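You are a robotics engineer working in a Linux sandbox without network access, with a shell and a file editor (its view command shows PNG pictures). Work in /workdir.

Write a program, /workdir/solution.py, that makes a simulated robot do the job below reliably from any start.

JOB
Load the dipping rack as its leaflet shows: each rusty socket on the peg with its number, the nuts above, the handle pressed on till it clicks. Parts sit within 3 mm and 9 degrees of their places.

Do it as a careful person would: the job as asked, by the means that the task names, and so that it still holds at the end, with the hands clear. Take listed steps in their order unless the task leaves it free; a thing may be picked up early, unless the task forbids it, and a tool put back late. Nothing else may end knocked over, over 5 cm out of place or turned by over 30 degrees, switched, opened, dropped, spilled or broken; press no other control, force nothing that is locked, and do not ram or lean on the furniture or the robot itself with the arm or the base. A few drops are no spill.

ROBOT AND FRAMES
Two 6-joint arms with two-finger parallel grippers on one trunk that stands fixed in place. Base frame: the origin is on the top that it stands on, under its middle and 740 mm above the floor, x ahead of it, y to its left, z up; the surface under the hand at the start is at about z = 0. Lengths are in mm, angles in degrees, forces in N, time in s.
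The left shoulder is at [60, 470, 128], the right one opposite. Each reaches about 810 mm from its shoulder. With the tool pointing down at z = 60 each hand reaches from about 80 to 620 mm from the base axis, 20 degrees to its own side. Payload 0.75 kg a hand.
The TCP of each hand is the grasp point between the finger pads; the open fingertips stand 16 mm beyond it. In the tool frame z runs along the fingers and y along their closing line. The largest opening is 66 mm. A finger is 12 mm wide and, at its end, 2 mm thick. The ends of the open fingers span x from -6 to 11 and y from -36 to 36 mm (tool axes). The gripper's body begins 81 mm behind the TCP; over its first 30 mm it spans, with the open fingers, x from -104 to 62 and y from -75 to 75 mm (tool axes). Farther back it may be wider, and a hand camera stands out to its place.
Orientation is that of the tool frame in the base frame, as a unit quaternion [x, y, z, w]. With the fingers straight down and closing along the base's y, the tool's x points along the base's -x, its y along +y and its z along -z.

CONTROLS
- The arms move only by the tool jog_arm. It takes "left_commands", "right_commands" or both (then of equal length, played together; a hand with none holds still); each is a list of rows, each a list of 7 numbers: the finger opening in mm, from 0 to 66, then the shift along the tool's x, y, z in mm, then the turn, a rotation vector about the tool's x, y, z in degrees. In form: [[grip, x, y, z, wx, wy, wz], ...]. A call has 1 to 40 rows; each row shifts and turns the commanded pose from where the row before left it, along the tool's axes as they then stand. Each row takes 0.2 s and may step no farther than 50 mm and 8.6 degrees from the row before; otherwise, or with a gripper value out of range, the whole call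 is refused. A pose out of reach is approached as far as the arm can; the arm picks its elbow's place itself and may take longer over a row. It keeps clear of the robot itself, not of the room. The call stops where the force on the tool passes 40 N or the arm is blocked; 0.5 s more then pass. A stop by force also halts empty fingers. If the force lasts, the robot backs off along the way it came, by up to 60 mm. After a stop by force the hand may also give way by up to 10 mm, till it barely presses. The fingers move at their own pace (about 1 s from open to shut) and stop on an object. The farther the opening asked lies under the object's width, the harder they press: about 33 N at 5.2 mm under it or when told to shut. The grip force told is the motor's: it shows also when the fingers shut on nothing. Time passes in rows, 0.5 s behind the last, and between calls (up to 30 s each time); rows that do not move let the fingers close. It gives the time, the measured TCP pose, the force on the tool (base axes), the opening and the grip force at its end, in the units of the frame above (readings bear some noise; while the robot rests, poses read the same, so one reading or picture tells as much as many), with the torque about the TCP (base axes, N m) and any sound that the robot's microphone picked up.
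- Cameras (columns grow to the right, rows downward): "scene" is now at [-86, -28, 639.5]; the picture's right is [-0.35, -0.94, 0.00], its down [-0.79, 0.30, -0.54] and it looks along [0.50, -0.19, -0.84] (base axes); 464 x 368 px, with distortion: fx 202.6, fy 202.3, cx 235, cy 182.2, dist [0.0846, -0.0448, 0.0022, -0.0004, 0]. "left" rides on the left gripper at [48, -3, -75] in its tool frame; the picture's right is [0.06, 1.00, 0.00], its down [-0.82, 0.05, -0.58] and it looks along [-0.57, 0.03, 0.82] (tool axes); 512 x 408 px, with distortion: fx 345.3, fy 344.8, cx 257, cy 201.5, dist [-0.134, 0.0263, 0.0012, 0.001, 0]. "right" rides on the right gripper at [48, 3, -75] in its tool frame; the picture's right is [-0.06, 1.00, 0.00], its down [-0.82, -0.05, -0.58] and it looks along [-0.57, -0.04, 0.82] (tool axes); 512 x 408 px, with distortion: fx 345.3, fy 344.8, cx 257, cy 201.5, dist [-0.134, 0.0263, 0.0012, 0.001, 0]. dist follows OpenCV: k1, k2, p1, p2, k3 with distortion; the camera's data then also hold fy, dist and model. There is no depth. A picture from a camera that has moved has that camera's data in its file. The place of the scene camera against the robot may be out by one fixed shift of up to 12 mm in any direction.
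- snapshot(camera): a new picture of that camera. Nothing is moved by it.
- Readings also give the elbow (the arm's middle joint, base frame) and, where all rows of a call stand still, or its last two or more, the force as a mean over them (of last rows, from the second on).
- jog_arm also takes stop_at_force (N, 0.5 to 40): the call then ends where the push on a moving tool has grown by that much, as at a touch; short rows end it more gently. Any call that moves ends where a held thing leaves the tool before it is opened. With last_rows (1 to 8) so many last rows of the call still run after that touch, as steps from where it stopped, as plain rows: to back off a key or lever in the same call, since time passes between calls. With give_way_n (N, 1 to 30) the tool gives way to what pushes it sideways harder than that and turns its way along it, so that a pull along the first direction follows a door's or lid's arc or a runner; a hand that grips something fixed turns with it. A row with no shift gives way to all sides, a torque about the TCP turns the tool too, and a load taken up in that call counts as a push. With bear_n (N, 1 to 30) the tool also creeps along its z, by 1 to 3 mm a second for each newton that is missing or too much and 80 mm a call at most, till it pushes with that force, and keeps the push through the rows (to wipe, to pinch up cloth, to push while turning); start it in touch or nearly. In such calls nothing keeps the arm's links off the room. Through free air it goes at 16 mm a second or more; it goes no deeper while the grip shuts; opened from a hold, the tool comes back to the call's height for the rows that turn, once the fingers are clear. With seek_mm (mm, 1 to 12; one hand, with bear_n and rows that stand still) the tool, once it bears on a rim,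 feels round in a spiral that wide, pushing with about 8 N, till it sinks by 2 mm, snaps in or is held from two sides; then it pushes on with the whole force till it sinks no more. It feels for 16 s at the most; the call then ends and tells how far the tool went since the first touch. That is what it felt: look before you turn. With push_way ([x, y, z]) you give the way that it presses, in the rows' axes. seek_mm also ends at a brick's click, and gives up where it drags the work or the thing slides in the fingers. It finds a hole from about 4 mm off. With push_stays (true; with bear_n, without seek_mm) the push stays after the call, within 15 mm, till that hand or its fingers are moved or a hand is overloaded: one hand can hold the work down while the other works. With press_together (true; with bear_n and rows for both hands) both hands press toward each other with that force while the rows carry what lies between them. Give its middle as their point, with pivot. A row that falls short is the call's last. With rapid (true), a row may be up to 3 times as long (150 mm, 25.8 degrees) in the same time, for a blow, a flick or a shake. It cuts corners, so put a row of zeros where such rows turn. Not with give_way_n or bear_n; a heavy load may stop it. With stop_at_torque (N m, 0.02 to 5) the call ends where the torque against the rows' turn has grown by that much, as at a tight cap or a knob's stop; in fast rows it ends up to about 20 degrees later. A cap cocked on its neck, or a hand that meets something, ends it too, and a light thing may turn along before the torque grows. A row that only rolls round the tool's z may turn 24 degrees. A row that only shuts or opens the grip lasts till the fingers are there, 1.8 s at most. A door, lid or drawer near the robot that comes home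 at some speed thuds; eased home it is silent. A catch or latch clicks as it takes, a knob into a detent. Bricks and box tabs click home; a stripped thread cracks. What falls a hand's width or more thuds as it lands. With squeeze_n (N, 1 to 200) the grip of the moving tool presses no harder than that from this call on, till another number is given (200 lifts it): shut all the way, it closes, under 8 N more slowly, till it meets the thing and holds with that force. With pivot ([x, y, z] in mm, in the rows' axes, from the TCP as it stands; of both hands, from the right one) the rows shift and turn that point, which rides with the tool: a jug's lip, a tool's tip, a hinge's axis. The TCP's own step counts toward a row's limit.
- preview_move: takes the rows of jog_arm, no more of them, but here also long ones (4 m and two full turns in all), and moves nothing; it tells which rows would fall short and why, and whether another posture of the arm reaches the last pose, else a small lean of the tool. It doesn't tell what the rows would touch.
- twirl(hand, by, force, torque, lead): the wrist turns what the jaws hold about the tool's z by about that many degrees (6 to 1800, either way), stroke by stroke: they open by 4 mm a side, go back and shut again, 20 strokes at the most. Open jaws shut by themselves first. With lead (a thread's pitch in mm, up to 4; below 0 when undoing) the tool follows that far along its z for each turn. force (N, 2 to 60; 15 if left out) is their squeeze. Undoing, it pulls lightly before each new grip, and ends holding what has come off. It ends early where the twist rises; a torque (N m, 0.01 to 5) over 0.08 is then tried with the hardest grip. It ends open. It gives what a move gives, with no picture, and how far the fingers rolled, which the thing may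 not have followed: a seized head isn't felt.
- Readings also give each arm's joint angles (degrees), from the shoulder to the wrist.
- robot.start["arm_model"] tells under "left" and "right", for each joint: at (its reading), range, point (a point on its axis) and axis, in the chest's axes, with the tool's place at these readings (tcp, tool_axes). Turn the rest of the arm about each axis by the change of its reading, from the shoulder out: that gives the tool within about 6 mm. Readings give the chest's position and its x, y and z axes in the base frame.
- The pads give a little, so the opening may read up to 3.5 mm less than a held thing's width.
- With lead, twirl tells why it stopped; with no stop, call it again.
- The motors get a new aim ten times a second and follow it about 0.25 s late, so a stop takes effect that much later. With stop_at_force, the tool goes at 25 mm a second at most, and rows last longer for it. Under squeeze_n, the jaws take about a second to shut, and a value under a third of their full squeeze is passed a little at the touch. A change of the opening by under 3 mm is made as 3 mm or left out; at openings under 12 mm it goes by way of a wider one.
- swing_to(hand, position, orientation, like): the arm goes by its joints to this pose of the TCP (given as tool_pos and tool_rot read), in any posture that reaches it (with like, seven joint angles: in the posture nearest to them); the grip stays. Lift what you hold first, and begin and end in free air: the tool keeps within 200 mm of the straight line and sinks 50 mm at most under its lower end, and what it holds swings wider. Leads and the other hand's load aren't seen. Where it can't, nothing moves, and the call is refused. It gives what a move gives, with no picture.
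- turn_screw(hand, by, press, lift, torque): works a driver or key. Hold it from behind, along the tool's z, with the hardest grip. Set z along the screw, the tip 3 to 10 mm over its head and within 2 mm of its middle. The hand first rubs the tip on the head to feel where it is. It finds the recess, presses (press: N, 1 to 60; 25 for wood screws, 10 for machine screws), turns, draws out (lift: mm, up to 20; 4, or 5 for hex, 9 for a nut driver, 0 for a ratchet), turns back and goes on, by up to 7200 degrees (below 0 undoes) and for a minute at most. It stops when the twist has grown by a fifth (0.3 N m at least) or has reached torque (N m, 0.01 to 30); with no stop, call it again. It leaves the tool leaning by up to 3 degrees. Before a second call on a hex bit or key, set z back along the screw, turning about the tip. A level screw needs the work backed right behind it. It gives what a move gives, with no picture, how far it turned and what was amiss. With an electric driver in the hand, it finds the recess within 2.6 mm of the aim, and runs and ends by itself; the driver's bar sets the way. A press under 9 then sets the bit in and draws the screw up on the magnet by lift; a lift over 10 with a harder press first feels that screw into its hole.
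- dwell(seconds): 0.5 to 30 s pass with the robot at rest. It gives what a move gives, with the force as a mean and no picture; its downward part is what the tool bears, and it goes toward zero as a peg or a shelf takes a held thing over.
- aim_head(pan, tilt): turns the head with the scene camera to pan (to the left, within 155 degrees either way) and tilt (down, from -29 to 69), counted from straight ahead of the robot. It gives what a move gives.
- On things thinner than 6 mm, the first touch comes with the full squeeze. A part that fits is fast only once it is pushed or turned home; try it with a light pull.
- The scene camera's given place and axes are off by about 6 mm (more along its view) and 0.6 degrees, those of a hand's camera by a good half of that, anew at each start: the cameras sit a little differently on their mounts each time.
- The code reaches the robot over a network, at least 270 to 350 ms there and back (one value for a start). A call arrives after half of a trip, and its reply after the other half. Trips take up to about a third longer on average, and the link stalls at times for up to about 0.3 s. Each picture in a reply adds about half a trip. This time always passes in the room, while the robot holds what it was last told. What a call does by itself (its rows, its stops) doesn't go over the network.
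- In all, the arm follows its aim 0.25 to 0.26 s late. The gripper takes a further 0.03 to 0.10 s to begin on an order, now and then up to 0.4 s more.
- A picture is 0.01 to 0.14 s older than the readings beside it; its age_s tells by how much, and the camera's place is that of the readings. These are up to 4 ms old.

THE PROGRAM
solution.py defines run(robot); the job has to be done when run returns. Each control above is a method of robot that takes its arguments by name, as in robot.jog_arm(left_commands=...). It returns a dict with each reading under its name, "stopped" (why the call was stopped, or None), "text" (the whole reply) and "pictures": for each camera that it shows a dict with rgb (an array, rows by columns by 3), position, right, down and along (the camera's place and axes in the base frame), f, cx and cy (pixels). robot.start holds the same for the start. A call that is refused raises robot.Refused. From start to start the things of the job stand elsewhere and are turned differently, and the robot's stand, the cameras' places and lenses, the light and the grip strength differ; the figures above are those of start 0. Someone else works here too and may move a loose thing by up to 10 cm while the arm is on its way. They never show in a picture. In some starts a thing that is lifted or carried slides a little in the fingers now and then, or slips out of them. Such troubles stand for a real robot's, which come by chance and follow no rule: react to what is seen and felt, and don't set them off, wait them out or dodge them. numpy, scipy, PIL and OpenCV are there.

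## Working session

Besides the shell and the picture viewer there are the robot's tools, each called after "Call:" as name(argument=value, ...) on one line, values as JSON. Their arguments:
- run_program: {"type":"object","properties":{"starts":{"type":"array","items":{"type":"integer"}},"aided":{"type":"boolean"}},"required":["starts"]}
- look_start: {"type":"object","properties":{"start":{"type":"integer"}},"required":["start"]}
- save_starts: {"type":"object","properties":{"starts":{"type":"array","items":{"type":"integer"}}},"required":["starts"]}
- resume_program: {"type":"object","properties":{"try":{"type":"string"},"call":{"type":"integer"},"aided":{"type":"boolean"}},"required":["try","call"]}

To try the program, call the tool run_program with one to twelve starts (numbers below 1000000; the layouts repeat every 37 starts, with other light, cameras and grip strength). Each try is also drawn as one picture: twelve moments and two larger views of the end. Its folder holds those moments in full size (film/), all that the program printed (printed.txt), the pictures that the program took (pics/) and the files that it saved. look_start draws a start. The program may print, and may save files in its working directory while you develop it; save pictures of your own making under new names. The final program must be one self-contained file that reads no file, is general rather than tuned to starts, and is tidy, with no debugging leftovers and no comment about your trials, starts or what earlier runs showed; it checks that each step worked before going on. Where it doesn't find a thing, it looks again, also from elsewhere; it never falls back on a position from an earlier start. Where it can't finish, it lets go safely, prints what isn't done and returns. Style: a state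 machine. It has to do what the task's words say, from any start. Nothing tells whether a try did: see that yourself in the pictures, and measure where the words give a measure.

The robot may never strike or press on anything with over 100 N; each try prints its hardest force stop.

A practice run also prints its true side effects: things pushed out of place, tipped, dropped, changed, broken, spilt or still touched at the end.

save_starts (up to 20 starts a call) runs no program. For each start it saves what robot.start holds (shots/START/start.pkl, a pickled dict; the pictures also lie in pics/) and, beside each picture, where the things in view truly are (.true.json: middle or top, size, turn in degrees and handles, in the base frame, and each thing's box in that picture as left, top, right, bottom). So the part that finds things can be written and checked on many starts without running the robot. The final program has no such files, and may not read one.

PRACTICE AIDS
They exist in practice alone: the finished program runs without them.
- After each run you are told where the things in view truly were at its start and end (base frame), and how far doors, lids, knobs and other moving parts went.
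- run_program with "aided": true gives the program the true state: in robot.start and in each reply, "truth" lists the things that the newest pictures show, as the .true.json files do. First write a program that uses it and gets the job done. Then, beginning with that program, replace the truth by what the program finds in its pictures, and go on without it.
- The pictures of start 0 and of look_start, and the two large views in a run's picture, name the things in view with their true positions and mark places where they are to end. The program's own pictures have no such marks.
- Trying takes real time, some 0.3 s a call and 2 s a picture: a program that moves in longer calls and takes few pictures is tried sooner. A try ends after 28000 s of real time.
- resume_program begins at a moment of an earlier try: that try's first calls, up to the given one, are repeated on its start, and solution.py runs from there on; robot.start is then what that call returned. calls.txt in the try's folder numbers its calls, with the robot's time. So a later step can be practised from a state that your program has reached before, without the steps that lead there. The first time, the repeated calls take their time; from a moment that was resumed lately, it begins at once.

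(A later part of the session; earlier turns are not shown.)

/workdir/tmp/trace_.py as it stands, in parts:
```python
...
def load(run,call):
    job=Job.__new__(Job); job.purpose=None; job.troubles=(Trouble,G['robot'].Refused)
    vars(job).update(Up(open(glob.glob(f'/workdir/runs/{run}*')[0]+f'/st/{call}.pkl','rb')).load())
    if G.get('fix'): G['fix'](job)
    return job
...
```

Call:
run_program(starts=[133,134,135,136,137,138,139,140,141,142,143,144], aided=false)

```text
start 133: the program ran to its end; ended at 1258 s after 918 calls; force stops 0; side effects: none; picture: runs/037_start133/film.png
truly, at the start (base frame, mm): rusty size twelve socket middle [378.0, 147.0, 13.0], turned -35.0 degrees; rusty size fourteen socket middle [332.0, 20.0, 14.0], turned 108.0 degrees; rusty size seventeen socket middle [230.0, 243.0, 15.0], turned 97.0 degrees; rusty size nineteen socket middle [333.0, 198.0, 16.0], turned -106.0 degrees; rusty size twenty-two socket middle [201.0, -158.0, 17.0], turned -177.0 degrees; rusty size twenty-four socket middle [460.0, -52.0, 18.0], turned -119.0 degrees; long grey tube middle [286.0, 80.0, 22.0], turned -140.0 degrees; blue peg deck middle [415.0, -283.0, 13.0], turned -96.0 degrees; big rusty nut middle [309.0, -332.0, 7.0], turned -95.0 degrees; big rusty nut middle [244.0, -369.0, 7.0], turned -111.0 degrees; big rusty nut middle [273.0, -272.0, 7.0], turned 144.0 degrees; big rusty nut middle [185.0, -101.0, 7.0], turned 164.0 degrees; big rusty nut middle [390.0, -422.0, 7.0], turned 64.0 degrees; big rusty nut middle [400.0, -474.0, 7.0], turned -130.0 degrees; short black collar middle [140.0, -33.0, 7.0], turned -25.0 degrees; orange lifting handle middle [481.0, 100.0, 12.0], turned 157.0 degrees
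truly, at the end (base frame, mm): rusty size twelve socket middle [320.0, -52.0, 24.0], turned 90.0 degrees; rusty size fourteen socket middle [279.0, -76.0, 25.0], turned -30.0 degrees; rusty size seventeen socket middle [278.0, -124.0, 26.0], turned 30.0 degrees; rusty size nineteen socket middle [320.0, -148.0, 27.0], turned -90.0 degrees; rusty size twenty-two socket middle [361.0, -124.0, 28.0], turned 150.0 degrees; rusty size twenty-four socket middle [361.0, -76.0, 29.0], turned 30.0 degrees; long grey tube middle [319.0, -100.0, 33.0], turned -149.0 degrees; blue peg deck middle [320.0, -100.0, 68.0], turned -90.0 degrees; big rusty nut middle [278.0, -76.0, 67.0], turned -152.0 degrees; big rusty nut middle [279.0, -123.0, 67.0], turned 150.0 degrees; big rusty nut middle [320.0, -52.0, 67.0], turned 29.0 degrees; big rusty nut middle [362.0, -76.0, 67.0], turned -89.0 degrees; big rusty nut middle [320.0, -148.0, 67.0], turned 151.0 degrees; big rusty nut middle [361.0, -124.0, 67.0], turned -28.0 degrees; short black collar middle [320.0, -100.0, 87.0], turned -49.0 degrees; orange lifting handle middle [320.0, -100.0, 111.0], turned 91.0 degrees
The rack is loaded.

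start 134: the program ran to its end; ended at 1459 s after 1094 calls; force stops 0; side effects: none; picture: runs/037_start134/film.png
truly, at the start (base frame, mm): rusty size twelve socket middle [310.0, -341.0, 13.0], turned 70.0 degrees; rusty size fourteen socket middle [146.0, 164.0, 14.0], turned -8.0 degrees; rusty size seventeen socket middle [163.0, 10.0, 15.0], turned -135.0 degrees; rusty size nineteen socket middle [424.0, 110.0, 16.0], turned -80.0 degrees; rusty size twenty-two socket middle [305.0, 166.0, 17.0], turned 23.0 degrees; rusty size twenty-four socket middle [241.0, 106.0, 18.0], turned 163.0 degrees; long grey tube middle [199.0, -94.0, 22.0], turned 130.0 degrees; blue peg deck middle [435.0, -394.0, 13.0], turned 179.0 degrees; big rusty nut middle [308.0, -464.0, 7.0], turned 73.0 degrees; big rusty nut middle [78.0, -312.0, 7.0], turned 122.0 degrees; big rusty nut middle [298.0, -277.0, 7.0], turned -92.0 degrees; big rusty nut middle [142.0, -300.0, 7.0], turned 14.0 degrees; big rusty nut middle [459.0, -163.0, 7.0], turned 60.0 degrees; big rusty nut middle [190.0, -509.0, 7.0], turned -61.0 degrees; short black collar middle [346.0, 106.0, 7.0], turned -33.0 degrees; orange lifting handle middle [438.0, -14.0, 12.0], turned -134.0 degrees
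truly, at the end (base frame, mm): rusty size twelve socket middle [320.0, -102.0, 24.0], turned -89.0 degrees; rusty size fourteen socket middle [279.0, -126.0, 25.0], turned 151.0 degrees; rusty size seventeen socket middle [278.0, -174.0, 26.0], turned -150.0 degrees; rusty size nineteen socket middle [320.0, -198.0, 27.0], turned -89.0 degrees; rusty size twenty-two socket middle [362.0, -174.0, 28.0], turned -30.0 degrees; rusty size twenty-four socket middle [362.0, -126.0, 29.0], turned -150.0 degrees; long grey tube middle [320.0, -151.0, 33.0], turned 118.0 degrees; blue peg deck middle [320.0, -150.0, 68.0], turned -151.0 degrees; big rusty nut middle [320.0, -198.0, 67.0], turned -150.0 degrees; big rusty nut middle [278.0, -173.0, 67.0], turned 89.0 degrees; big rusty nut middle [362.0, -126.0, 67.0], turned 29.0 degrees; big rusty nut middle [278.0, -125.0, 67.0], turned -91.0 degrees; big rusty nut middle [320.0, -102.0, 67.0], turned -31.0 degrees; big rusty nut middle [361.0, -174.0, 67.0], turned 89.0 degrees; short black collar middle [320.0, -150.0, 87.0], turned -71.0 degrees; orange lifting handle middle [320.0, -150.0, 111.0], turned 90.0 degrees
The rack is loaded.

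start 135: the program ran to its end; ended at 1382 s after 1047 calls; force stops 0; side effects: none; picture: runs/037_start135/film.png
truly, at the start (base frame, mm): rusty size twelve socket middle [490.0, -128.0, 13.0], turned 39.0 degrees; rusty size fourteen socket middle [378.0, 242.0, 14.0], turned -111.0 degrees; rusty size seventeen socket middle [160.0, 71.0, 15.0], turned -173.0 degrees; rusty size nineteen socket middle [174.0, 3.0, 16.0], turned -75.0 degrees; rusty size twenty-two socket middle [307.0, 124.0, 17.0], turned 75.0 degrees; rusty size twenty-four socket middle [376.0, 38.0, 18.0], turned -147.0 degrees; long grey tube middle [382.0, -261.0, 22.0], turned 159.0 degrees; blue peg deck middle [529.0, -378.0, 13.0], turned 171.0 degrees; big rusty nut middle [470.0, -196.0, 7.0], turned -68.0 degrees; big rusty nut middle [237.0, -257.0, 7.0], turned -18.0 degrees; big rusty nut middle [106.0, -94.0, 7.0], turned -154.0 degrees; big rusty nut middle [281.0, -420.0, 7.0], turned 108.0 degrees; big rusty nut middle [177.0, -376.0, 7.0], turned -178.0 degrees; big rusty nut middle [110.0, -171.0, 7.0], turned -123.0 degrees; short black collar middle [441.0, -35.0, 7.0], turned -175.0 degrees; orange lifting handle middle [301.0, 197.0, 12.0], turned 158.0 degrees
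truly, at the end (base frame, mm): rusty size twelve socket middle [320.0, -52.0, 24.0], turned -89.0 degrees; rusty size fourteen socket middle [279.0, -75.0, 25.0], turned 150.0 degrees; rusty size seventeen socket middle [279.0, -124.0, 26.0], turned 31.0 degrees; rusty size nineteen socket middle [320.0, -148.0, 27.0], turned -90.0 degrees; rusty size twenty-two socket middle [362.0, -124.0, 28.0], turned 150.0 degrees; blue peg deck middle [320.0, -100.0, 68.0], turned -150.0 degrees; big rusty nut middle [321.0, -52.0, 67.0], turned -150.0 degrees; big rusty nut middle [362.0, -76.0, 67.0], turned 90.0 degrees; big rusty nut middle [279.0, -76.0, 67.0], turned 151.0 degrees; big rusty nut middle [361.0, -124.0, 67.0], turned -31.0 degrees; big rusty nut middle [320.0, -147.0, 67.0], turned -89.0 degrees; big rusty nut middle [279.0, -124.0, 67.0], turned -149.0 degrees; short black collar middle [320.0, -100.0, 87.0], turned 149.0 degrees; orange lifting handle middle [320.0, -100.0, 111.0], turned 90.0 degrees; grey middle plate middle [405.0, 370.0, 16.0], turned -90.0 degrees; short silver collar middle [343.0, 440.0, 6.0], turned -90.0 degrees
The rack is loaded.

start 136: the program ran to its end; ended at 1547 s after 1099 calls; force stops 0; side effects: none; picture: runs/037_start136/film.png
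truly, at the start (base frame, mm): rusty size twelve socket middle [294.0, 247.0, 13.0], turned 95.0 degrees; rusty size fourteen socket middle [418.0, 165.0, 14.0], turned 37.0 degrees; rusty size seventeen socket middle [395.0, 51.0, 15.0], turned 4.0 degrees; rusty size nineteen socket middle [305.0, 43.0, 16.0], turned 84.0 degrees; rusty size twenty-two socket middle [234.0, 37.0, 17.0], turned -142.0 degrees; rusty size twenty-four socket middle [469.0, 108.0, 18.0], turned -72.0 degrees; long grey tube middle [468.0, 179.0, 22.0], turned -17.0 degrees; blue peg deck middle [436.0, -284.0, 13.0], turned -90.0 degrees; big rusty nut middle [292.0, -297.0, 7.0], turned 70.0 degrees; big rusty nut middle [339.0, -464.0, 7.0], turned -150.0 degrees; big rusty nut middle [287.0, -403.0, 7.0], turned 121.0 degrees; big rusty nut middle [466.0, -52.0, 7.0], turned 88.0 degrees; big rusty nut middle [283.0, -221.0, 7.0], turned -112.0 degrees; big rusty nut middle [97.0, -340.0, 7.0], turned -112.0 degrees; short black collar middle [218.0, 151.0, 7.0], turned 96.0 degrees; orange lifting handle middle [143.0, -124.0, 12.0], turned -161.0 degrees
truly, at the end (base frame, mm): rusty size fourteen socket middle [279.0, -76.0, 25.0], turned -31.0 degrees; rusty size seventeen socket middle [279.0, -124.0, 26.0], turned 30.0 degrees; rusty size nineteen socket middle [320.0, -148.0, 27.0], turned 91.0 degrees; rusty size twenty-two socket middle [362.0, -124.0, 28.0], turned -30.0 degrees; blue peg deck middle [320.0, -100.0, 68.0], turned -89.0 degrees; big rusty nut middle [278.0, -76.0, 67.0], turned 32.0 degrees; big rusty nut middle [279.0, -123.0, 67.0], turned 151.0 degrees; big rusty nut middle [361.0, -75.0, 67.0], turned -148.0 degrees; big rusty nut middle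 [319.0, -51.0, 67.0], turned 151.0 degrees; big rusty nut middle [321.0, -147.0, 67.0], turned -89.0 degrees; short black collar middle [320.0, -100.0, 87.0], turned 97.0 degrees; orange lifting handle middle [320.0, -100.0, 111.0], turned 90.0 degrees; grey middle plate middle [405.0, 370.0, 16.0], turned -90.0 degrees; short silver collar middle [343.0, 440.0, 6.0], turned -90.0 degrees; wing nut middle [265.0, 359.0, 9.0], turned -90.0 degrees; wing nut middle [265.0, 427.0, 9.0], turned -90.0 degrees
Setback: the nut is not where it was
Setback: the nut is not where it was
Setback: the handle does not go on
The rack is loaded.

start 137: the program ran to its end; ended at 1343 s after 953 calls; force stops 0; side effects: none; picture: runs/037_start137/film.png
truly, at the start (base frame, mm): rusty size twelve socket middle [442.0, -142.0, 13.0], turned 173.0 degrees; rusty size fourteen socket middle [185.0, -33.0, 14.0], turned 51.0 degrees; rusty size seventeen socket middle [267.0, 300.0, 15.0], turned -39.0 degrees; rusty size nineteen socket middle [406.0, 137.0, 16.0], turned 79.0 degrees; rusty size twenty-two socket middle [404.0, 86.0, 17.0], turned 13.0 degrees; rusty size twenty-four socket middle [302.0, 168.0, 18.0], turned 87.0 degrees; long grey tube middle [241.0, 68.0, 22.0], turned 134.0 degrees; blue peg deck middle [444.0, -290.0, 13.0], turned -91.0 degrees; big rusty nut middle [239.0, -326.0, 7.0], turned -108.0 degrees; big rusty nut middle [183.0, -136.0, 7.0], turned -174.0 degrees; big rusty nut middle [252.0, -375.0, 7.0], turned -10.0 degrees; big rusty nut middle [421.0, 13.0, 7.0], turned -22.0 degrees; big rusty nut middle [203.0, -217.0, 7.0], turned -69.0 degrees; big rusty nut middle [141.0, -341.0, 7.0], turned -10.0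 degrees; short black collar middle [454.0, 161.0, 7.0], turned -22.0 degrees; orange lifting handle middle [451.0, -82.0, 17.0], turned -95.0 degrees
truly, at the end (base frame, mm): rusty size fourteen socket middle [278.0, -76.0, 25.0], turned -29.0 degrees; rusty size nineteen socket middle [320.0, -148.0, 27.0], turned 90.0 degrees; rusty size twenty-two socket middle [362.0, -124.0, 28.0], turned -30.0 degrees; blue peg deck middle [320.0, -100.0, 68.0], turned -90.0 degrees; big rusty nut middle [278.0, -124.0, 67.0], turned 30.0 degrees; big rusty nut middle [361.0, -75.0, 67.0], turned -86.0 degrees; big rusty nut middle [320.0, -148.0, 67.0], turned -150.0 degrees; big rusty nut middle [319.0, -52.0, 67.0], turned -149.0 degrees; big rusty nut middle [278.0, -76.0, 67.0], turned -150.0 degrees; short black collar middle [319.0, -100.0, 87.0], turned -100.0 degrees; orange lifting handle middle [320.0, -100.0, 111.0], turned -89.0 degrees; grey middle plate middle [405.0, 371.0, 16.0], turned -90.0 degrees; short silver collar middle [343.0, 440.0, 6.0], turned -90.0 degrees; wing nut middle [265.0, 359.0, 9.0], turned -90.0 degrees; wing nut middle [265.0, 427.0, 9.0], turned -90.0 degrees; batten rest middle [450.0, 383.0, 7.0], turned -90.0 degrees
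The rack is loaded.

start 138: the program ran to its end; ended at 1338 s after 984 calls; force stops 0; side effects: none; picture: runs/037_start138/film.png
truly, at the start (base frame, mm): rusty size twelve socket middle [125.0, 63.0, 13.0], turned -38.0 degrees; rusty size fourteen socket middle [237.0, 31.0, 14.0], turned 90.0 degrees; rusty size seventeen socket middle [434.0, 113.0, 15.0], turned 20.0 degrees; rusty size nineteen socket middle [285.0, 21.0, 16.0], turned -21.0 degrees; rusty size twenty-two socket middle [337.0, 207.0, 17.0], turned 161.0 degrees; rusty size twenty-four socket middle [545.0, 190.0, 18.0], turned -118.0 degrees; long grey tube middle [219.0, 115.0, 22.0], turned 153.0 degrees; blue peg deck middle [419.0, -268.0, 13.0], turned -93.0 degrees; big rusty nut middle [288.0, -250.0, 7.0], turned -80.0 degrees; big rusty nut middle [503.0, -453.0, 7.0], turned 79.0 degrees; big rusty nut middle [419.0, -421.0, 7.0], turned 175.0 degrees; big rusty nut middle [477.0, -396.0, 7.0], turned 77.0 degrees; big rusty nut middle [130.0, -65.0, 7.0], turned 89.0 degrees; big rusty nut middle [176.0, -274.0, 7.0], turned -66.0 degrees; short black collar middle [331.0, 135.0, 7.0], turned -68.0 degrees; orange lifting handle middle [498.0, 33.0, 12.0], turned 92.0 degrees
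truly, at the end (base frame, mm): rusty size fourteen socket middle [278.0, -76.0, 25.0], turned -30.0 degrees; rusty size seventeen socket middle [278.0, -124.0, 26.0], turned -149.0 degrees; rusty size nineteen socket middle [320.0, -148.0, 27.0], turned -90.0 degrees; rusty size twenty-two socket middle [361.0, -124.0, 28.0], turned 150.0 degrees; blue peg deck middle [320.0, -100.0, 68.0], turned -90.0 degrees; big rusty nut middle [360.0, -76.0, 67.0], turned 30.0 degrees; big rusty nut middle [319.0, -148.0, 67.0], turned -89.0 degrees; big rusty nut middle [278.0, -123.0, 67.0], turned 151.0 degrees; big rusty nut middle [320.0, -52.0, 67.0], turned -29.0 degrees; big rusty nut middle [277.0, -76.0, 67.0], turned 90.0 degrees; short black collar middle [319.0, -100.0, 87.0], turned -143.0 degrees; orange lifting handle middle [320.0, -100.0, 111.0], turned 90.0 degrees; grey middle plate middle [405.0, 371.0, 16.0], turned -90.0 degrees; short silver collar middle [343.0, 440.0, 6.0], turned -90.0 degrees; wing nut middle [265.0, 359.0, 9.0], turned -90.0 degrees; wing nut middle [265.0, 427.0, 9.0], turned -90.0 degrees
The rack is loaded.

start 139: the program ran to its end; ended at 1371 s after 1049 calls; force stops 0; side effects: none; picture: runs/037_start139/film.png
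truly, at the start (base frame, mm): rusty size twelve socket middle [189.0, 68.0, 13.0], turned -20.0 degrees; rusty size fourteen socket middle [363.0, 80.0, 14.0], turned -52.0 degrees; rusty size seventeen socket middle [452.0, 75.0, 15.0], turned 38.0 degrees; rusty size nineteen socket middle [481.0, 12.0, 16.0], turned 170.0 degrees; rusty size twenty-two socket middle [426.0, 271.0, 17.0], turned -66.0 degrees; rusty size twenty-four socket middle [234.0, 168.0, 18.0], turned 153.0 degrees; long grey tube middle [142.0, 29.0, 22.0], turned 35.0 degrees; blue peg deck middle [414.0, -312.0, 13.0], turned -87.0 degrees; big rusty nut middle [440.0, -112.0, 7.0], turned 109.0 degrees; big rusty nut middle [364.0, -451.0, 7.0], turned -71.0 degrees; big rusty nut middle [202.0, -376.0, 7.0], turned 108.0 degrees; big rusty nut middle [191.0, -84.0, 7.0], turned 64.0 degrees; big rusty nut middle [281.0, -331.0, 7.0], turned -29.0 degrees; big rusty nut middle [246.0, -429.0, 7.0], turned 6.0 degrees; short black collar middle [301.0, 204.0, 7.0], turned 2.0 degrees; orange lifting handle middle [362.0, 144.0, 12.0], turned 172.0 degrees
truly, at the end (base frame, mm): rusty size twelve socket middle [320.0, -52.0, 24.0], turned -90.0 degrees; rusty size fourteen socket middle [279.0, -76.0, 25.0], turned 150.0 degrees; rusty size seventeen socket middle [278.0, -124.0, 26.0], turned -149.0 degrees; rusty size nineteen socket middle [320.0, -148.0, 27.0], turned -94.0 degrees; rusty size twenty-two socket middle [362.0, -124.0, 28.0], turned -30.0 degrees; blue peg deck middle [320.0, -100.0, 68.0], turned -29.0 degrees; big rusty nut middle [361.0, -75.0, 67.0], turned -149.0 degrees; big rusty nut middle [279.0, -124.0, 67.0], turned 152.0 degrees; big rusty nut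 middle [319.0, -52.0, 67.0], turned -88.0 degrees; big rusty nut middle [277.0, -76.0, 67.0], turned -88.0 degrees; big rusty nut middle [322.0, -148.0, 67.0], turned 91.0 degrees; short black collar middle [320.0, -100.0, 87.0], turned -9.0 degrees; orange lifting handle middle [320.0, -100.0, 111.0], turned 90.0 degrees; grey middle plate middle [405.0, 370.0, 16.0], turned -90.0 degrees; short silver collar middle [343.0, 440.0, 6.0], turned -90.0 degrees; wing nut middle [265.0, 359.0, 9.0], turned -90.0 degrees
The rack is loaded.

start 140: the program ran to its end; ended at 1364 s after 980 calls; force stops 0; side effects: none; picture: runs/037_start140/film.png
truly, at the start (base frame, mm): rusty size twelve socket middle [91.0, -92.0, 13.0], turned -178.0 degrees; rusty size fourteen socket middle [246.0, 56.0, 14.0], turned 94.0 degrees; rusty size seventeen socket middle [450.0, 72.0, 15.0], turned 69.0 degrees; rusty size nineteen socket middle [163.0, 35.0, 16.0], turned 141.0 degrees; rusty size twenty-two socket middle [377.0, 116.0, 17.0], turned -150.0 degrees; rusty size twenty-four socket middle [356.0, 53.0, 18.0], turned 13.0 degrees; long grey tube middle [280.0, 150.0, 22.0], turned 60.0 degrees; blue peg deck middle [431.0, -365.0, 13.0], turned -91.0 degrees; big rusty nut middle [166.0, -132.0, 7.0], turned -131.0 degrees; big rusty nut middle [172.0, -290.0, 7.0], turned -39.0 degrees; big rusty nut middle [253.0, -523.0, 7.0], turned 178.0 degrees; big rusty nut middle [183.0, -440.0, 7.0], turned -166.0 degrees; big rusty nut middle [308.0, -524.0, 7.0], turned 21.0 degrees; big rusty nut middle [207.0, -347.0, 7.0], turned -113.0 degrees; short black collar middle [452.0, 10.0, 7.0], turned 93.0 degrees; orange lifting handle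 middle [438.0, -65.0, 12.0], turned -11.0 degrees
truly, at the end (base frame, mm): rusty size fourteen socket middle [278.0, -176.0, 25.0], turned -30.0 degrees; rusty size seventeen socket middle [279.0, -224.0, 26.0], turned 33.0 degrees; rusty size nineteen socket middle [320.0, -248.0, 27.0], turned 90.0 degrees; rusty size twenty-two socket middle [362.0, -224.0, 28.0], turned 150.0 degrees; long grey tube middle [320.0, -200.0, 33.0], turned 4.0 degrees; blue peg deck middle [320.0, -200.0, 68.0], turned -29.0 degrees; big rusty nut middle [362.0, -175.0, 67.0], turned -30.0 degrees; big rusty nut middle [320.0, -151.0, 67.0], turned -30.0 degrees; big rusty nut middle [362.0, -224.0, 67.0], turned 30.0 degrees; big rusty nut middle [279.0, -223.0, 67.0], turned -29.0 degrees; big rusty nut middle [321.0, -247.0, 67.0], turned 152.0 degrees; big rusty nut middle [279.0, -176.0, 67.0], turned -149.0 degrees; short black collar middle [320.0, -200.0, 87.0], turned 95.0 degrees; orange lifting handle middle [320.0, -200.0, 111.0], turned -91.0 degrees; short silver collar middle [343.0, 395.0, 6.0], turned -90.0 degrees; short silver collar middle [343.0, 340.0, 6.0], turned -90.0 degrees
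The rack is loaded.

start 141: the program ran to its end; ended at 1333 s after 957 calls; force stops 0; side effects: none; picture: runs/037_start141/film.png
truly, at the start (base frame, mm): rusty size twelve socket middle [182.0, -20.0, 13.0], turned -85.0 degrees; rusty size fourteen socket middle [169.0, -232.0, 14.0], turned -108.0 degrees; rusty size seventeen socket middle [433.0, 18.0, 15.0], turned -113.0 degrees; rusty size nineteen socket middle [400.0, 107.0, 16.0], turned 178.0 degrees; rusty size twenty-two socket middle [439.0, 179.0, 17.0], turned 141.0 degrees; rusty size twenty-four socket middle [474.0, 78.0, 18.0], turned -150.0 degrees; long grey tube middle [287.0, 233.0, 22.0], turned -179.0 degrees; blue peg deck middle [440.0, -283.0, 13.0], turned -95.0 degrees; big rusty nut middle [387.0, -416.0, 7.0], turned 81.0 degrees; big rusty nut middle [286.0, -234.0, 7.0], turned 98.0 degrees; big rusty nut middle [379.0, -467.0, 7.0], turned 179.0 degrees; big rusty nut middle [113.0, -236.0, 7.0], turned 23.0 degrees; big rusty nut middle [255.0, -282.0, 7.0], turned -162.0 degrees; big rusty nut middle [311.0, -403.0, 7.0], turned -171.0 degrees; short black collar middle [298.0, 91.0, 7.0], turned 154.0 degrees; orange lifting handle middle [456.0, -41.0, 12.0], turned -172.0 degrees
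truly, at the end (base frame, mm): rusty size twelve socket middle [320.0, -52.0, 24.0], turned 90.0 degrees; rusty size fourteen socket middle [279.0, -76.0, 25.0], turned 150.0 degrees; rusty size seventeen socket middle [278.0, -124.0, 26.0], turned -150.0 degrees; rusty size nineteen socket middle [320.0, -148.0, 27.0], turned 90.0 degrees; rusty size twenty-two socket middle [362.0, -124.0, 28.0], turned 150.0 degrees; rusty size twenty-four socket middle [362.0, -76.0, 29.0], turned 30.0 degrees; long grey tube middle [320.0, -100.0, 33.0], turned 134.0 degrees; blue peg deck middle [320.0, -100.0, 68.0], turned -91.0 degrees; big rusty nut middle [320.0, -147.0, 67.0], turned 148.0 degrees; big rusty nut middle [362.0, -76.0, 67.0], turned -151.0 degrees; big rusty nut middle [362.0, -124.0, 67.0], turned -88.0 degrees; big rusty nut middle [279.0, -75.0, 67.0], turned -31.0 degrees; big rusty nut middle [320.0, -52.0, 67.0], turned 89.0 degrees; big rusty nut middle [279.0, -123.0, 67.0], turned -150.0 degrees; short black collar middle [320.0, -100.0, 87.0], turned 143.0 degrees; orange lifting handle middle [320.0, -100.0, 111.0], turned -90.0 degrees
The rack is loaded.

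start 142: the program ran to its end; ended at 1435 s after 1048 calls; force stops 0; side effects: none; picture: runs/037_start142/film.png
truly, at the start (base frame, mm): rusty size twelve socket middle [371.0, 207.0, 13.0], turned 92.0 degrees; rusty size fourteen socket middle [256.0, -214.0, 14.0], turned 7.0 degrees; rusty size seventeen socket middle [446.0, -28.0, 15.0], turned 74.0 degrees; rusty size nineteen socket middle [185.0, -119.0, 16.0], turned 16.0 degrees; rusty size twenty-two socket middle [471.0, -89.0, 17.0], turned -57.0 degrees; rusty size twenty-four socket middle [471.0, 93.0, 18.0], turned -57.0 degrees; long grey tube middle [383.0, 69.0, 22.0], turned -127.0 degrees; blue peg deck middle [418.0, -283.0, 13.0], turned -84.0 degrees; big rusty nut middle [88.0, -45.0, 7.0], turned 1.0 degrees; big rusty nut middle [506.0, -429.0, 7.0], turned -9.0 degrees; big rusty nut middle [267.0, -319.0, 7.0], turned 152.0 degrees; big rusty nut middle [282.0, -479.0, 7.0], turned 113.0 degrees; big rusty nut middle [452.0, -159.0, 7.0], turned 11.0 degrees; big rusty nut middle [447.0, -400.0, 7.0], turned -140.0 degrees; short black collar middle [282.0, 208.0, 7.0], turned 87.0 degrees; orange lifting handle middle [266.0, 30.0, 12.0], turned -178.0 degrees
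truly, at the end (base frame, mm): rusty size twelve socket middle [320.0, -52.0, 24.0], turned -90.0 degrees; rusty size fourteen socket middle [278.0, -76.0, 25.0], turned -30.0 degrees; rusty size seventeen socket middle [278.0, -124.0, 26.0], turned 29.0 degrees; rusty size nineteen socket middle [320.0, -148.0, 27.0], turned 91.0 degrees; rusty size twenty-two socket middle [362.0, -124.0, 28.0], turned -30.0 degrees; rusty size twenty-four socket middle [362.0, -76.0, 29.0], turned 30.0 degrees; long grey tube middle [320.0, -100.0, 33.0], turned 165.0 degrees; blue peg deck middle [320.0, -100.0, 68.0], turned -89.0 degrees; big rusty nut middle [319.0, -51.0, 67.0], turned -29.0 degrees; big rusty nut middle [321.0, -147.0, 67.0], turned 90.0 degrees; big rusty nut middle [278.0, -76.0, 67.0], turned 152.0 degrees; big rusty nut middle [361.0, -75.0, 67.0], turned 152.0 degrees; big rusty nut middle [278.0, -124.0, 67.0], turned -89.0 degrees; orange lifting handle middle [320.0, -100.0, 111.0], turned 90.0 degrees; grey middle plate middle [405.0, 370.0, 16.0], turned -90.0 degrees; short silver collar middle [343.0, 440.0, 6.0], turned -90.0 degrees
Setback: the right arm stopped: stopped in row 5 (right hand): the held thing left the tool; the commanded pose is now the measured one
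Setback: the fingers did not close on the nut
Setback: the nut is not where it was
The rack is loaded.

start 143: the program ran to its end; ended at 1388 s after 938 calls; force stops 0; side effects: none; picture: runs/037_start143/film.png
truly, at the start (base frame, mm): rusty size twelve socket middle [400.0, -62.0, 13.0], turned 58.0 degrees; rusty size fourteen socket middle [126.0, -149.0, 14.0], turned -107.0 degrees; rusty size seventeen socket middle [117.0, -31.0, 15.0], turned -168.0 degrees; rusty size nineteen socket middle [293.0, 128.0, 16.0], turned -80.0 degrees; rusty size twenty-two socket middle [387.0, -173.0, 17.0], turned -42.0 degrees; rusty size twenty-four socket middle [427.0, 100.0, 18.0], turned 89.0 degrees; long grey tube middle [233.0, 96.0, 22.0], turned 35.0 degrees; blue peg deck middle [391.0, -314.0, 13.0], turned -92.0 degrees; big rusty nut middle [422.0, -455.0, 7.0], turned 78.0 degrees; big rusty nut middle [213.0, -307.0, 7.0], turned -36.0 degrees; big rusty nut middle [172.0, -229.0, 7.0], turned -100.0 degrees; big rusty nut middle [313.0, -445.0, 7.0], turned 116.0 degrees; big rusty nut middle [41.0, -205.0, 7.0], turned -55.0 degrees; big rusty nut middle [439.0, -109.0, 7.0], turned -137.0 degrees; short black collar middle [452.0, 20.0, 7.0], turned 94.0 degrees; orange lifting handle middle [374.0, 227.0, 12.0], turned -21.0 degrees
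truly, at the end (base frame, mm): rusty size twelve socket middle [270.0, -52.0, 24.0], turned -90.0 degrees; rusty size fourteen socket middle [228.0, -76.0, 25.0], turned 150.0 degrees; blue peg deck middle [270.0, -100.0, 68.0], turned -29.0 degrees; big rusty nut middle [227.0, -77.0, 67.0], turned 30.0 degrees; big rusty nut middle [311.0, -75.0, 67.0], turned 32.0 degrees; big rusty nut middle [271.0, -147.0, 67.0], turned -148.0 degrees; big rusty nut middle [229.0, -124.0, 67.0], turned -88.0 degrees; big rusty nut middle [269.0, -51.0, 67.0], turned 91.0 degrees; short black collar middle [270.0, -100.0, 87.0], turned 58.0 degrees; orange lifting handle middle [270.0, -100.0, 111.0], turned -90.0 degrees; grey middle plate middle [355.0, 371.0, 16.0], turned -90.0 degrees; batten rest middle [400.0, 383.0, 7.0], turned -90.0 degrees; red cover plate middle [445.0, 383.0, 17.0], turned -90.0 degrees; short silver collar middle [293.0, 440.0, 6.0], turned -90.0 degrees; short silver collar middle [293.0, 495.0, 6.0], turned -90.0 degrees; wing nut middle [215.0, 359.0, 9.0], turned -90.0 degrees
Setback: the fingers did not close on the nut
Setback: the nut is not where it was
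The rack is loaded.

start 144: the program ran to its end; ended at 1307 s after 1008 calls; force stops 0; side effects: none; picture: runs/037_start144/film.png
truly, at the start (base frame, mm): rusty size twelve socket middle [323.0, 25.0, 13.0], turned 170.0 degrees; rusty size fourteen socket middle [165.0, 30.0, 14.0], turned 69.0 degrees; rusty size seventeen socket middle [483.0, 51.0, 15.0], turned 24.0 degrees; rusty size nineteen socket middle [325.0, 273.0, 16.0], turned -99.0 degrees; rusty size twenty-two socket middle [125.0, -40.0, 17.0], turned 95.0 degrees; rusty size twenty-four socket middle [271.0, 44.0, 18.0], turned 69.0 degrees; long grey tube middle [233.0, 98.0, 22.0], turned -153.0 degrees; blue peg deck middle [501.0, -393.0, 13.0], turned -166.0 degrees; big rusty nut middle [298.0, -226.0, 7.0], turned -86.0 degrees; big rusty nut middle [354.0, -295.0, 7.0], turned -20.0 degrees; big rusty nut middle [280.0, -300.0, 7.0], turned -163.0 degrees; big rusty nut middle [478.0, -84.0, 7.0], turned -143.0 degrees; big rusty nut middle [229.0, -394.0, 7.0], turned 106.0 degrees; big rusty nut middle [175.0, -233.0, 7.0], turned 130.0 degrees; short black collar middle [447.0, -190.0, 7.0], turned 168.0 degrees; orange lifting handle middle [420.0, 32.0, 12.0], turned 27.0 degrees
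truly, at the end (base frame, mm): rusty size twelve socket middle [320.0, -52.0, 24.0], turned 91.0 degrees; rusty size nineteen socket middle [320.0, -148.0, 27.0], turned -90.0 degrees; rusty size twenty-two socket middle [362.0, -124.0, 28.0], turned 150.0 degrees; rusty size twenty-four socket middle [362.0, -76.0, 29.0], turned -150.0 degrees; blue peg deck middle [320.0, -100.0, 68.0], turned -150.0 degrees; big rusty nut middle [362.0, -75.0, 67.0], turned 30.0 degrees; big rusty nut middle [279.0, -123.0, 67.0], turned 31.0 degrees; big rusty nut middle [320.0, -147.0, 67.0], turned -91.0 degrees; big rusty nut middle [320.0, -52.0, 67.0], turned 90.0 degrees; big rusty nut middle [279.0, -76.0, 67.0], turned 89.0 degrees; orange lifting handle middle [320.0, -100.0, 111.0], turned -90.0 degrees; grey middle plate middle [405.0, 370.0, 16.0], turned -90.0 degrees; short silver collar middle [343.0, 440.0, 6.0], turned -90.0 degrees; wing nut middle [265.0, 359.0, 9.0], turned -90.0 degrees; wing nut middle [265.0, 427.0, 9.0], turned -90.0 degrees; batten rest middle [450.0, 383.0, 7.0], turned -90.0 degrees
Setback: the hand did not get down to the tube
Setback: the tube is not where it was
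The rack is loaded.
```

```bash
cd /workdir; cat tmp/mont.py; ls runs/037_start133 runs/037_start133/film; python - <<'E'
from PIL import Image
import glob
for f in sorted(glob.glob('runs/037_start133/film/*'))[-4:]+['runs/037_start133/film.png']:
    try: print(f, Image.open(f).size)
    except Exception as e: print(f,e)
E
```

```text
import sys,cv2,numpy as np
# usage: mont.py out cols scale rot files...
out,cols,sc,rot=sys.argv[1],int(sys.argv[2]),float(sys.argv[3]),int(sys.argv[4])
ims=[]
for f in sys.argv[5:]:
    im=cv2.imread(f)
    if rot: im=im[::-1,::-1]
    im=cv2.resize(im,(int(512*sc),int(408*sc)),interpolation=cv2.INTER_CUBIC if sc>1 else cv2.INTER_AREA)
    cv2.putText(im,f.split('/')[-1][:-4],(3,14),0,0.5,(0,255,255),1)
    ims.append(im)
while len(ims)%cols: ims.append(np.zeros_like(ims[0]))
cv2.imwrite(out,np.vstack([np.hstack(ims[i:i+cols]) for i in range(0,len(ims),cols)]))
runs/037_start133:
calls.txt
film
film.png
pics
printed.txt
solution.py

runs/037_start133/film:
00_0s.png
01_44s.png
02_97s.png
03_148s.png
04_205s.png
05_293s.png
06_452s.png
07_621s.png
08_766s.png
09_896s.png
10_1102s.png
11_1258s.png
runs/037_start133/film/08_766s.png (640, 400)
runs/037_start133/film/09_896s.png (640, 400)
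runs/037_start133/film/10_1102s.png (640, 400)
runs/037_start133/film/11_1258s.png (640, 400)
runs/037_start133/film.png (1280, 1000)
```

View /workdir/runs/037_start136/film.png

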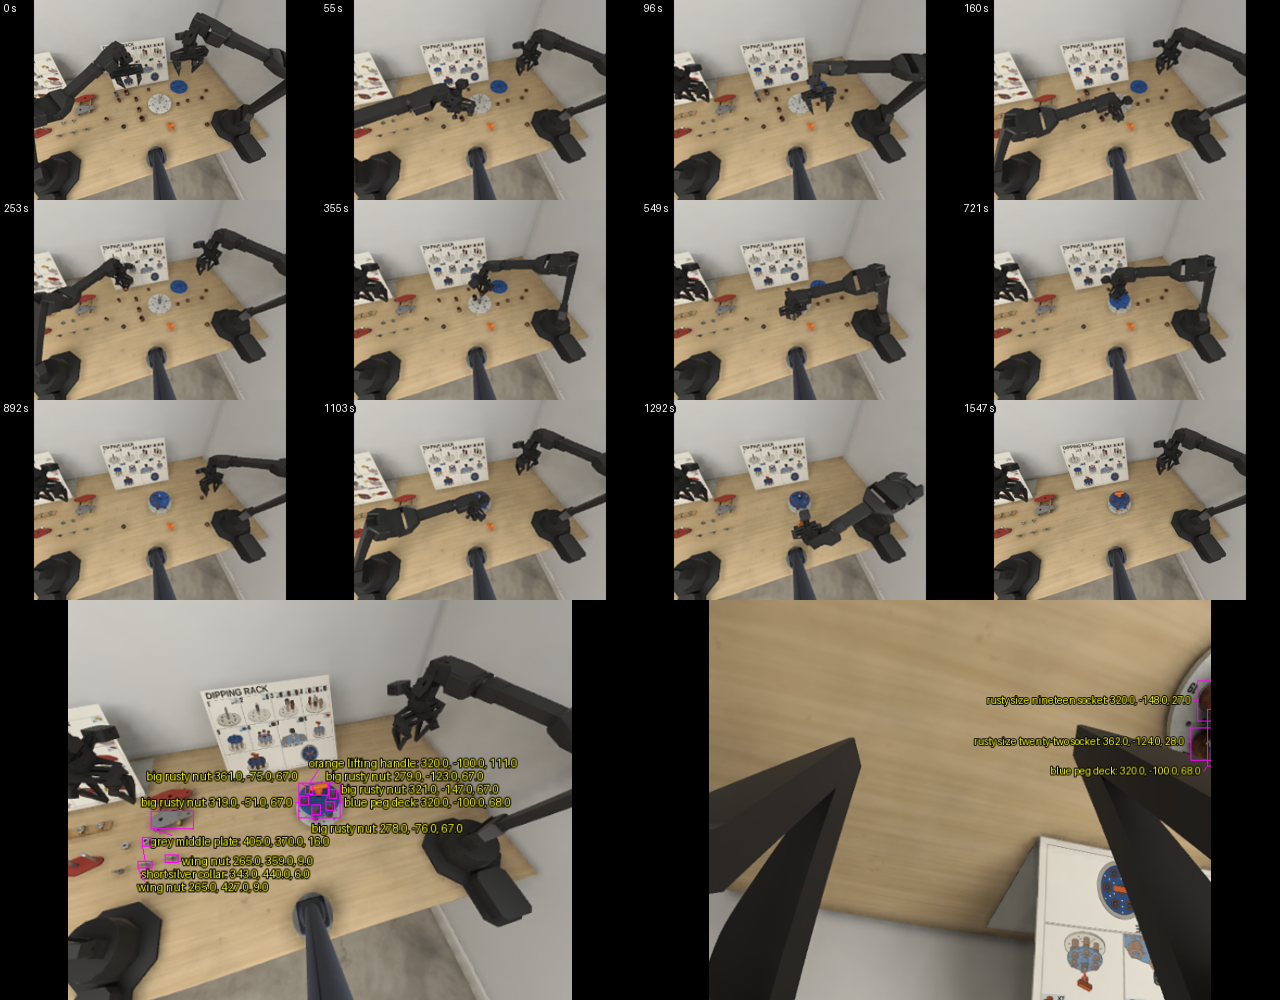

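```bash
cd /workdir; python - <<'E'
import cv2,glob,numpy as np,json,os
ims=[]
for s in range(133,145):
    f=glob.glob(f'runs/037_start{s}/film/11_*')[0]
    im=cv2.imread(f)[40:330,130:560]
    im=cv2.resize(im,None,fx=1.15,fy=1.15,interpolation=cv2.INTER_CUBIC)
    cv2.putText(im,str(s),(5,20),0,0.7,(0,0,255),2); ims.append(im)
cv2.imwrite('tmp/end037.png',np.vstack([np.hstack(ims[i:i+3]) for i in range(0,12,3)]))
E
ls runs/037_start136/pics | tail -8; ls runs/037_start136/pics | wc -l; for s in $(seq 133 144); do echo == $s; grep -niE 'click|snap[^s]|thud|crack|heard' runs/037_start$s/calls.txt | cut -c1-200 | head; done; tail -5 runs/037_start136/calls.txt | cut -c1-300
```

```text
971_right.json
971_right.png
974_right.json
974_right.png
986_right.json
986_right.png
994_right.json
994_right.png
348
== 133
== 134
== 135
== 136
== 137
== 138
== 139
== 140
== 141
== 142
== 143
== 144
1095 1538.8 s jog_arm
1096 1540.2 s jog_arm
1097 1542.0 s jog_arm
1098 1544.0 s jog_arm
1099 1547.2 s jog_arm
```

View /workdir/tmp/end037.png

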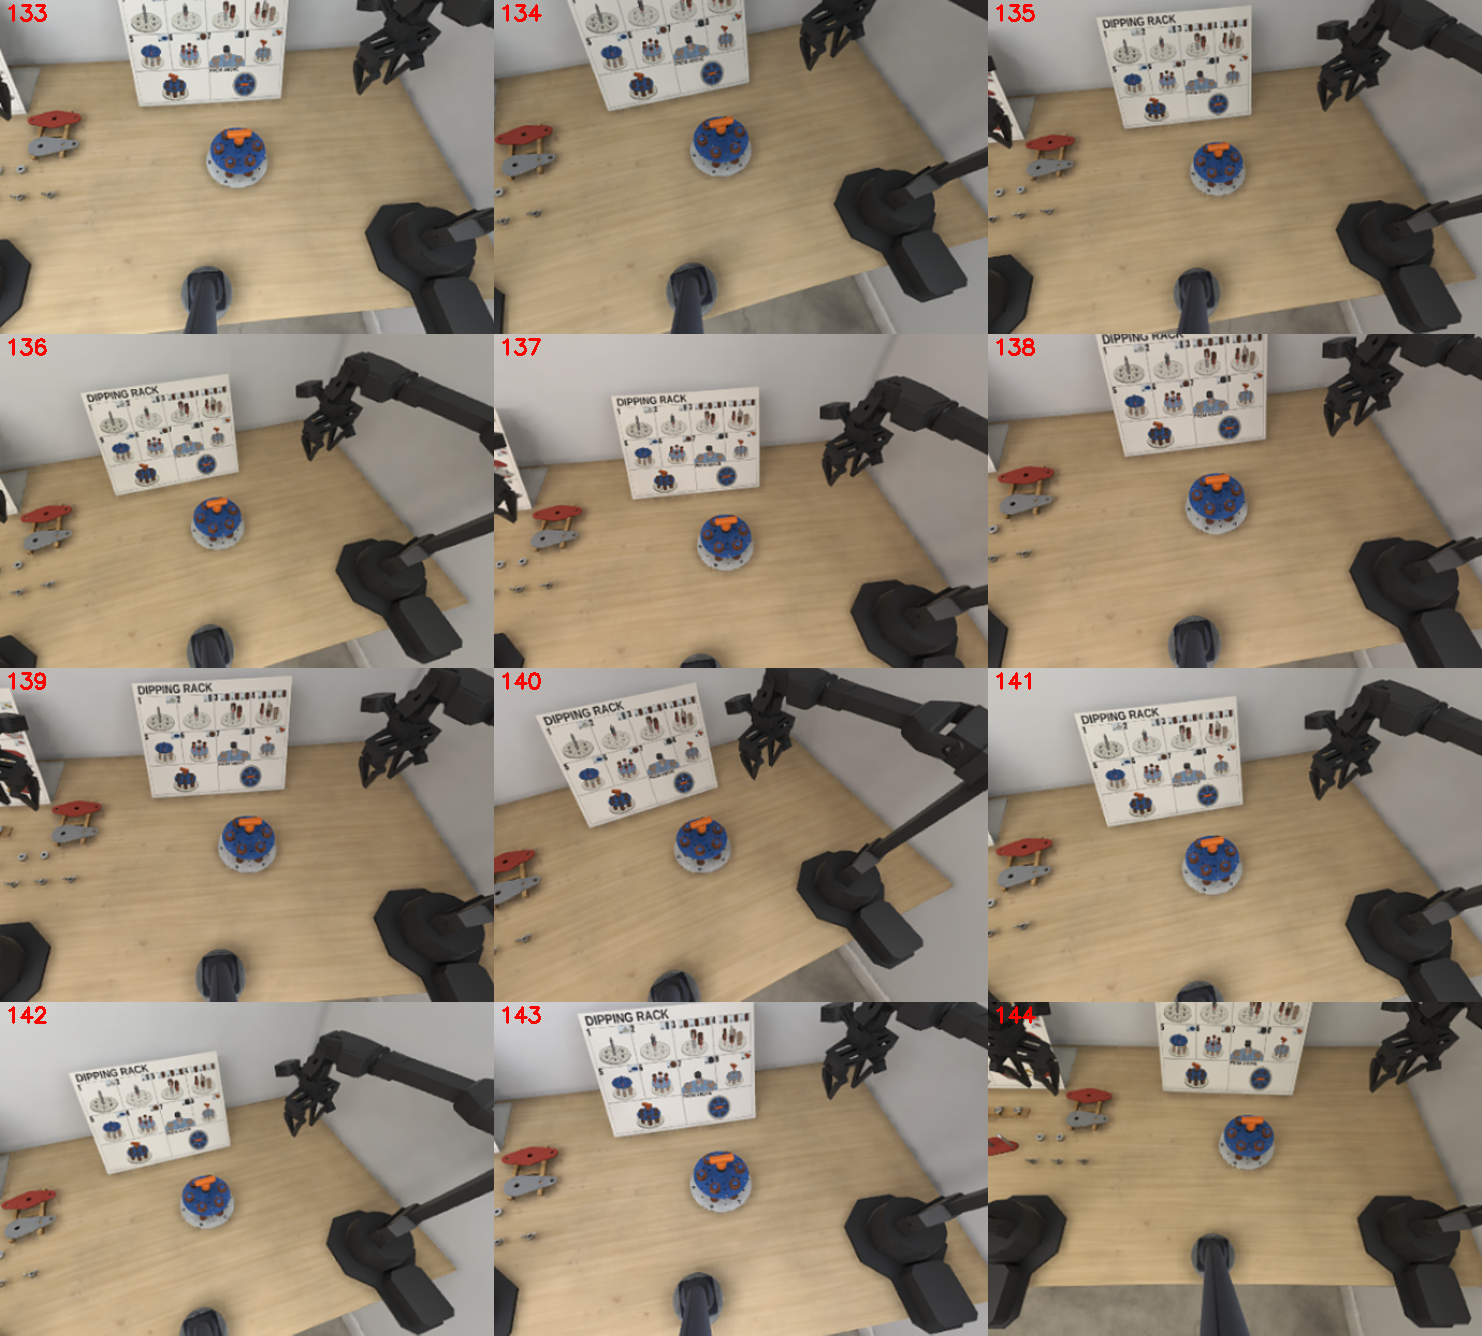

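```bash
cd /workdir; cat runs/037_start136/pics/994_right.json | head -c 900; echo; cat runs/037_start136/printed.txt; python - <<'E'
import cv2,glob,numpy as np,json,os,re
cent={s:(320,-100) for s in range(133,145)}; cent[134]=(320,-150); cent[140]=(320,-200); cent[143]=(270,-100)
A=[];B=[]
for s in range(133,145):
    fs=sorted(glob.glob(f'runs/037_start{s}/pics/*_right.png'),key=lambda f:int(os.path.basename(f).split('_')[0]))
    rec=[]
    for f in fs:
        j=json.load(open(f[:-4]+'.json'))
        p=np.array(j['position']);a=np.array(j['along'])
        im=cv2.imread(f).astype(int)
        blue=((im[...,0]-im[...,2])>45).mean()
        hit=p+a*(35-p[2])/a[2]
        d=np.hypot(*(hit[:2]-cent[s])); over=np.hypot(*(p[:2]-cent[s]))
        rec.append((f,p,a,blue,d,over))
    k=next(i for i,r in enumerate(rec) if r[3]>0.15 and r[5]<110)
    a=[r for r in rec[:k] if r[5]<125 and r[3]<0.06 and r[1][2]<260 and r[4]<130][-1]
    b=[r for r in rec[k:] if r[5]>170 and r[4]<30 and r[3]>0.03][-1]
    for L,r in((A,a),(B,b)):
        im=cv2.imread(r[0])[::-1,::-1].copy()
        cv2.putText(im,f"{s} {os.path.basename(r[0])}",(5,20),0,0.7,(0,0,255),2);L.append(im)
for n,L in(('A',A),('B',B)):
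    cv2.imwrite(f'tmp/chk{n}.png',np.vstack([np.hstack(L[i:i+3]) for i in range(0,12,3)]))
E
```

```text
{"position": [189.0, -153.9, 130.9], "right": [-0.988, -0.1457, 0.051], "down": [-0.0623, 0.6785, 0.7319], "along": [-0.1413, 0.72, -0.6794], "f": 345.3, "cx": 257.0, "cy": 201.5, "fy": 344.8, "dist": [-0.134, 0.0263, 0.0012, 0.001, 0], "model": "radial", "age_s": 0.049}
Setback: the nut is not where it was
Setback: the nut is not where it was
Setback: the handle does not go on
The rack is loaded.
```

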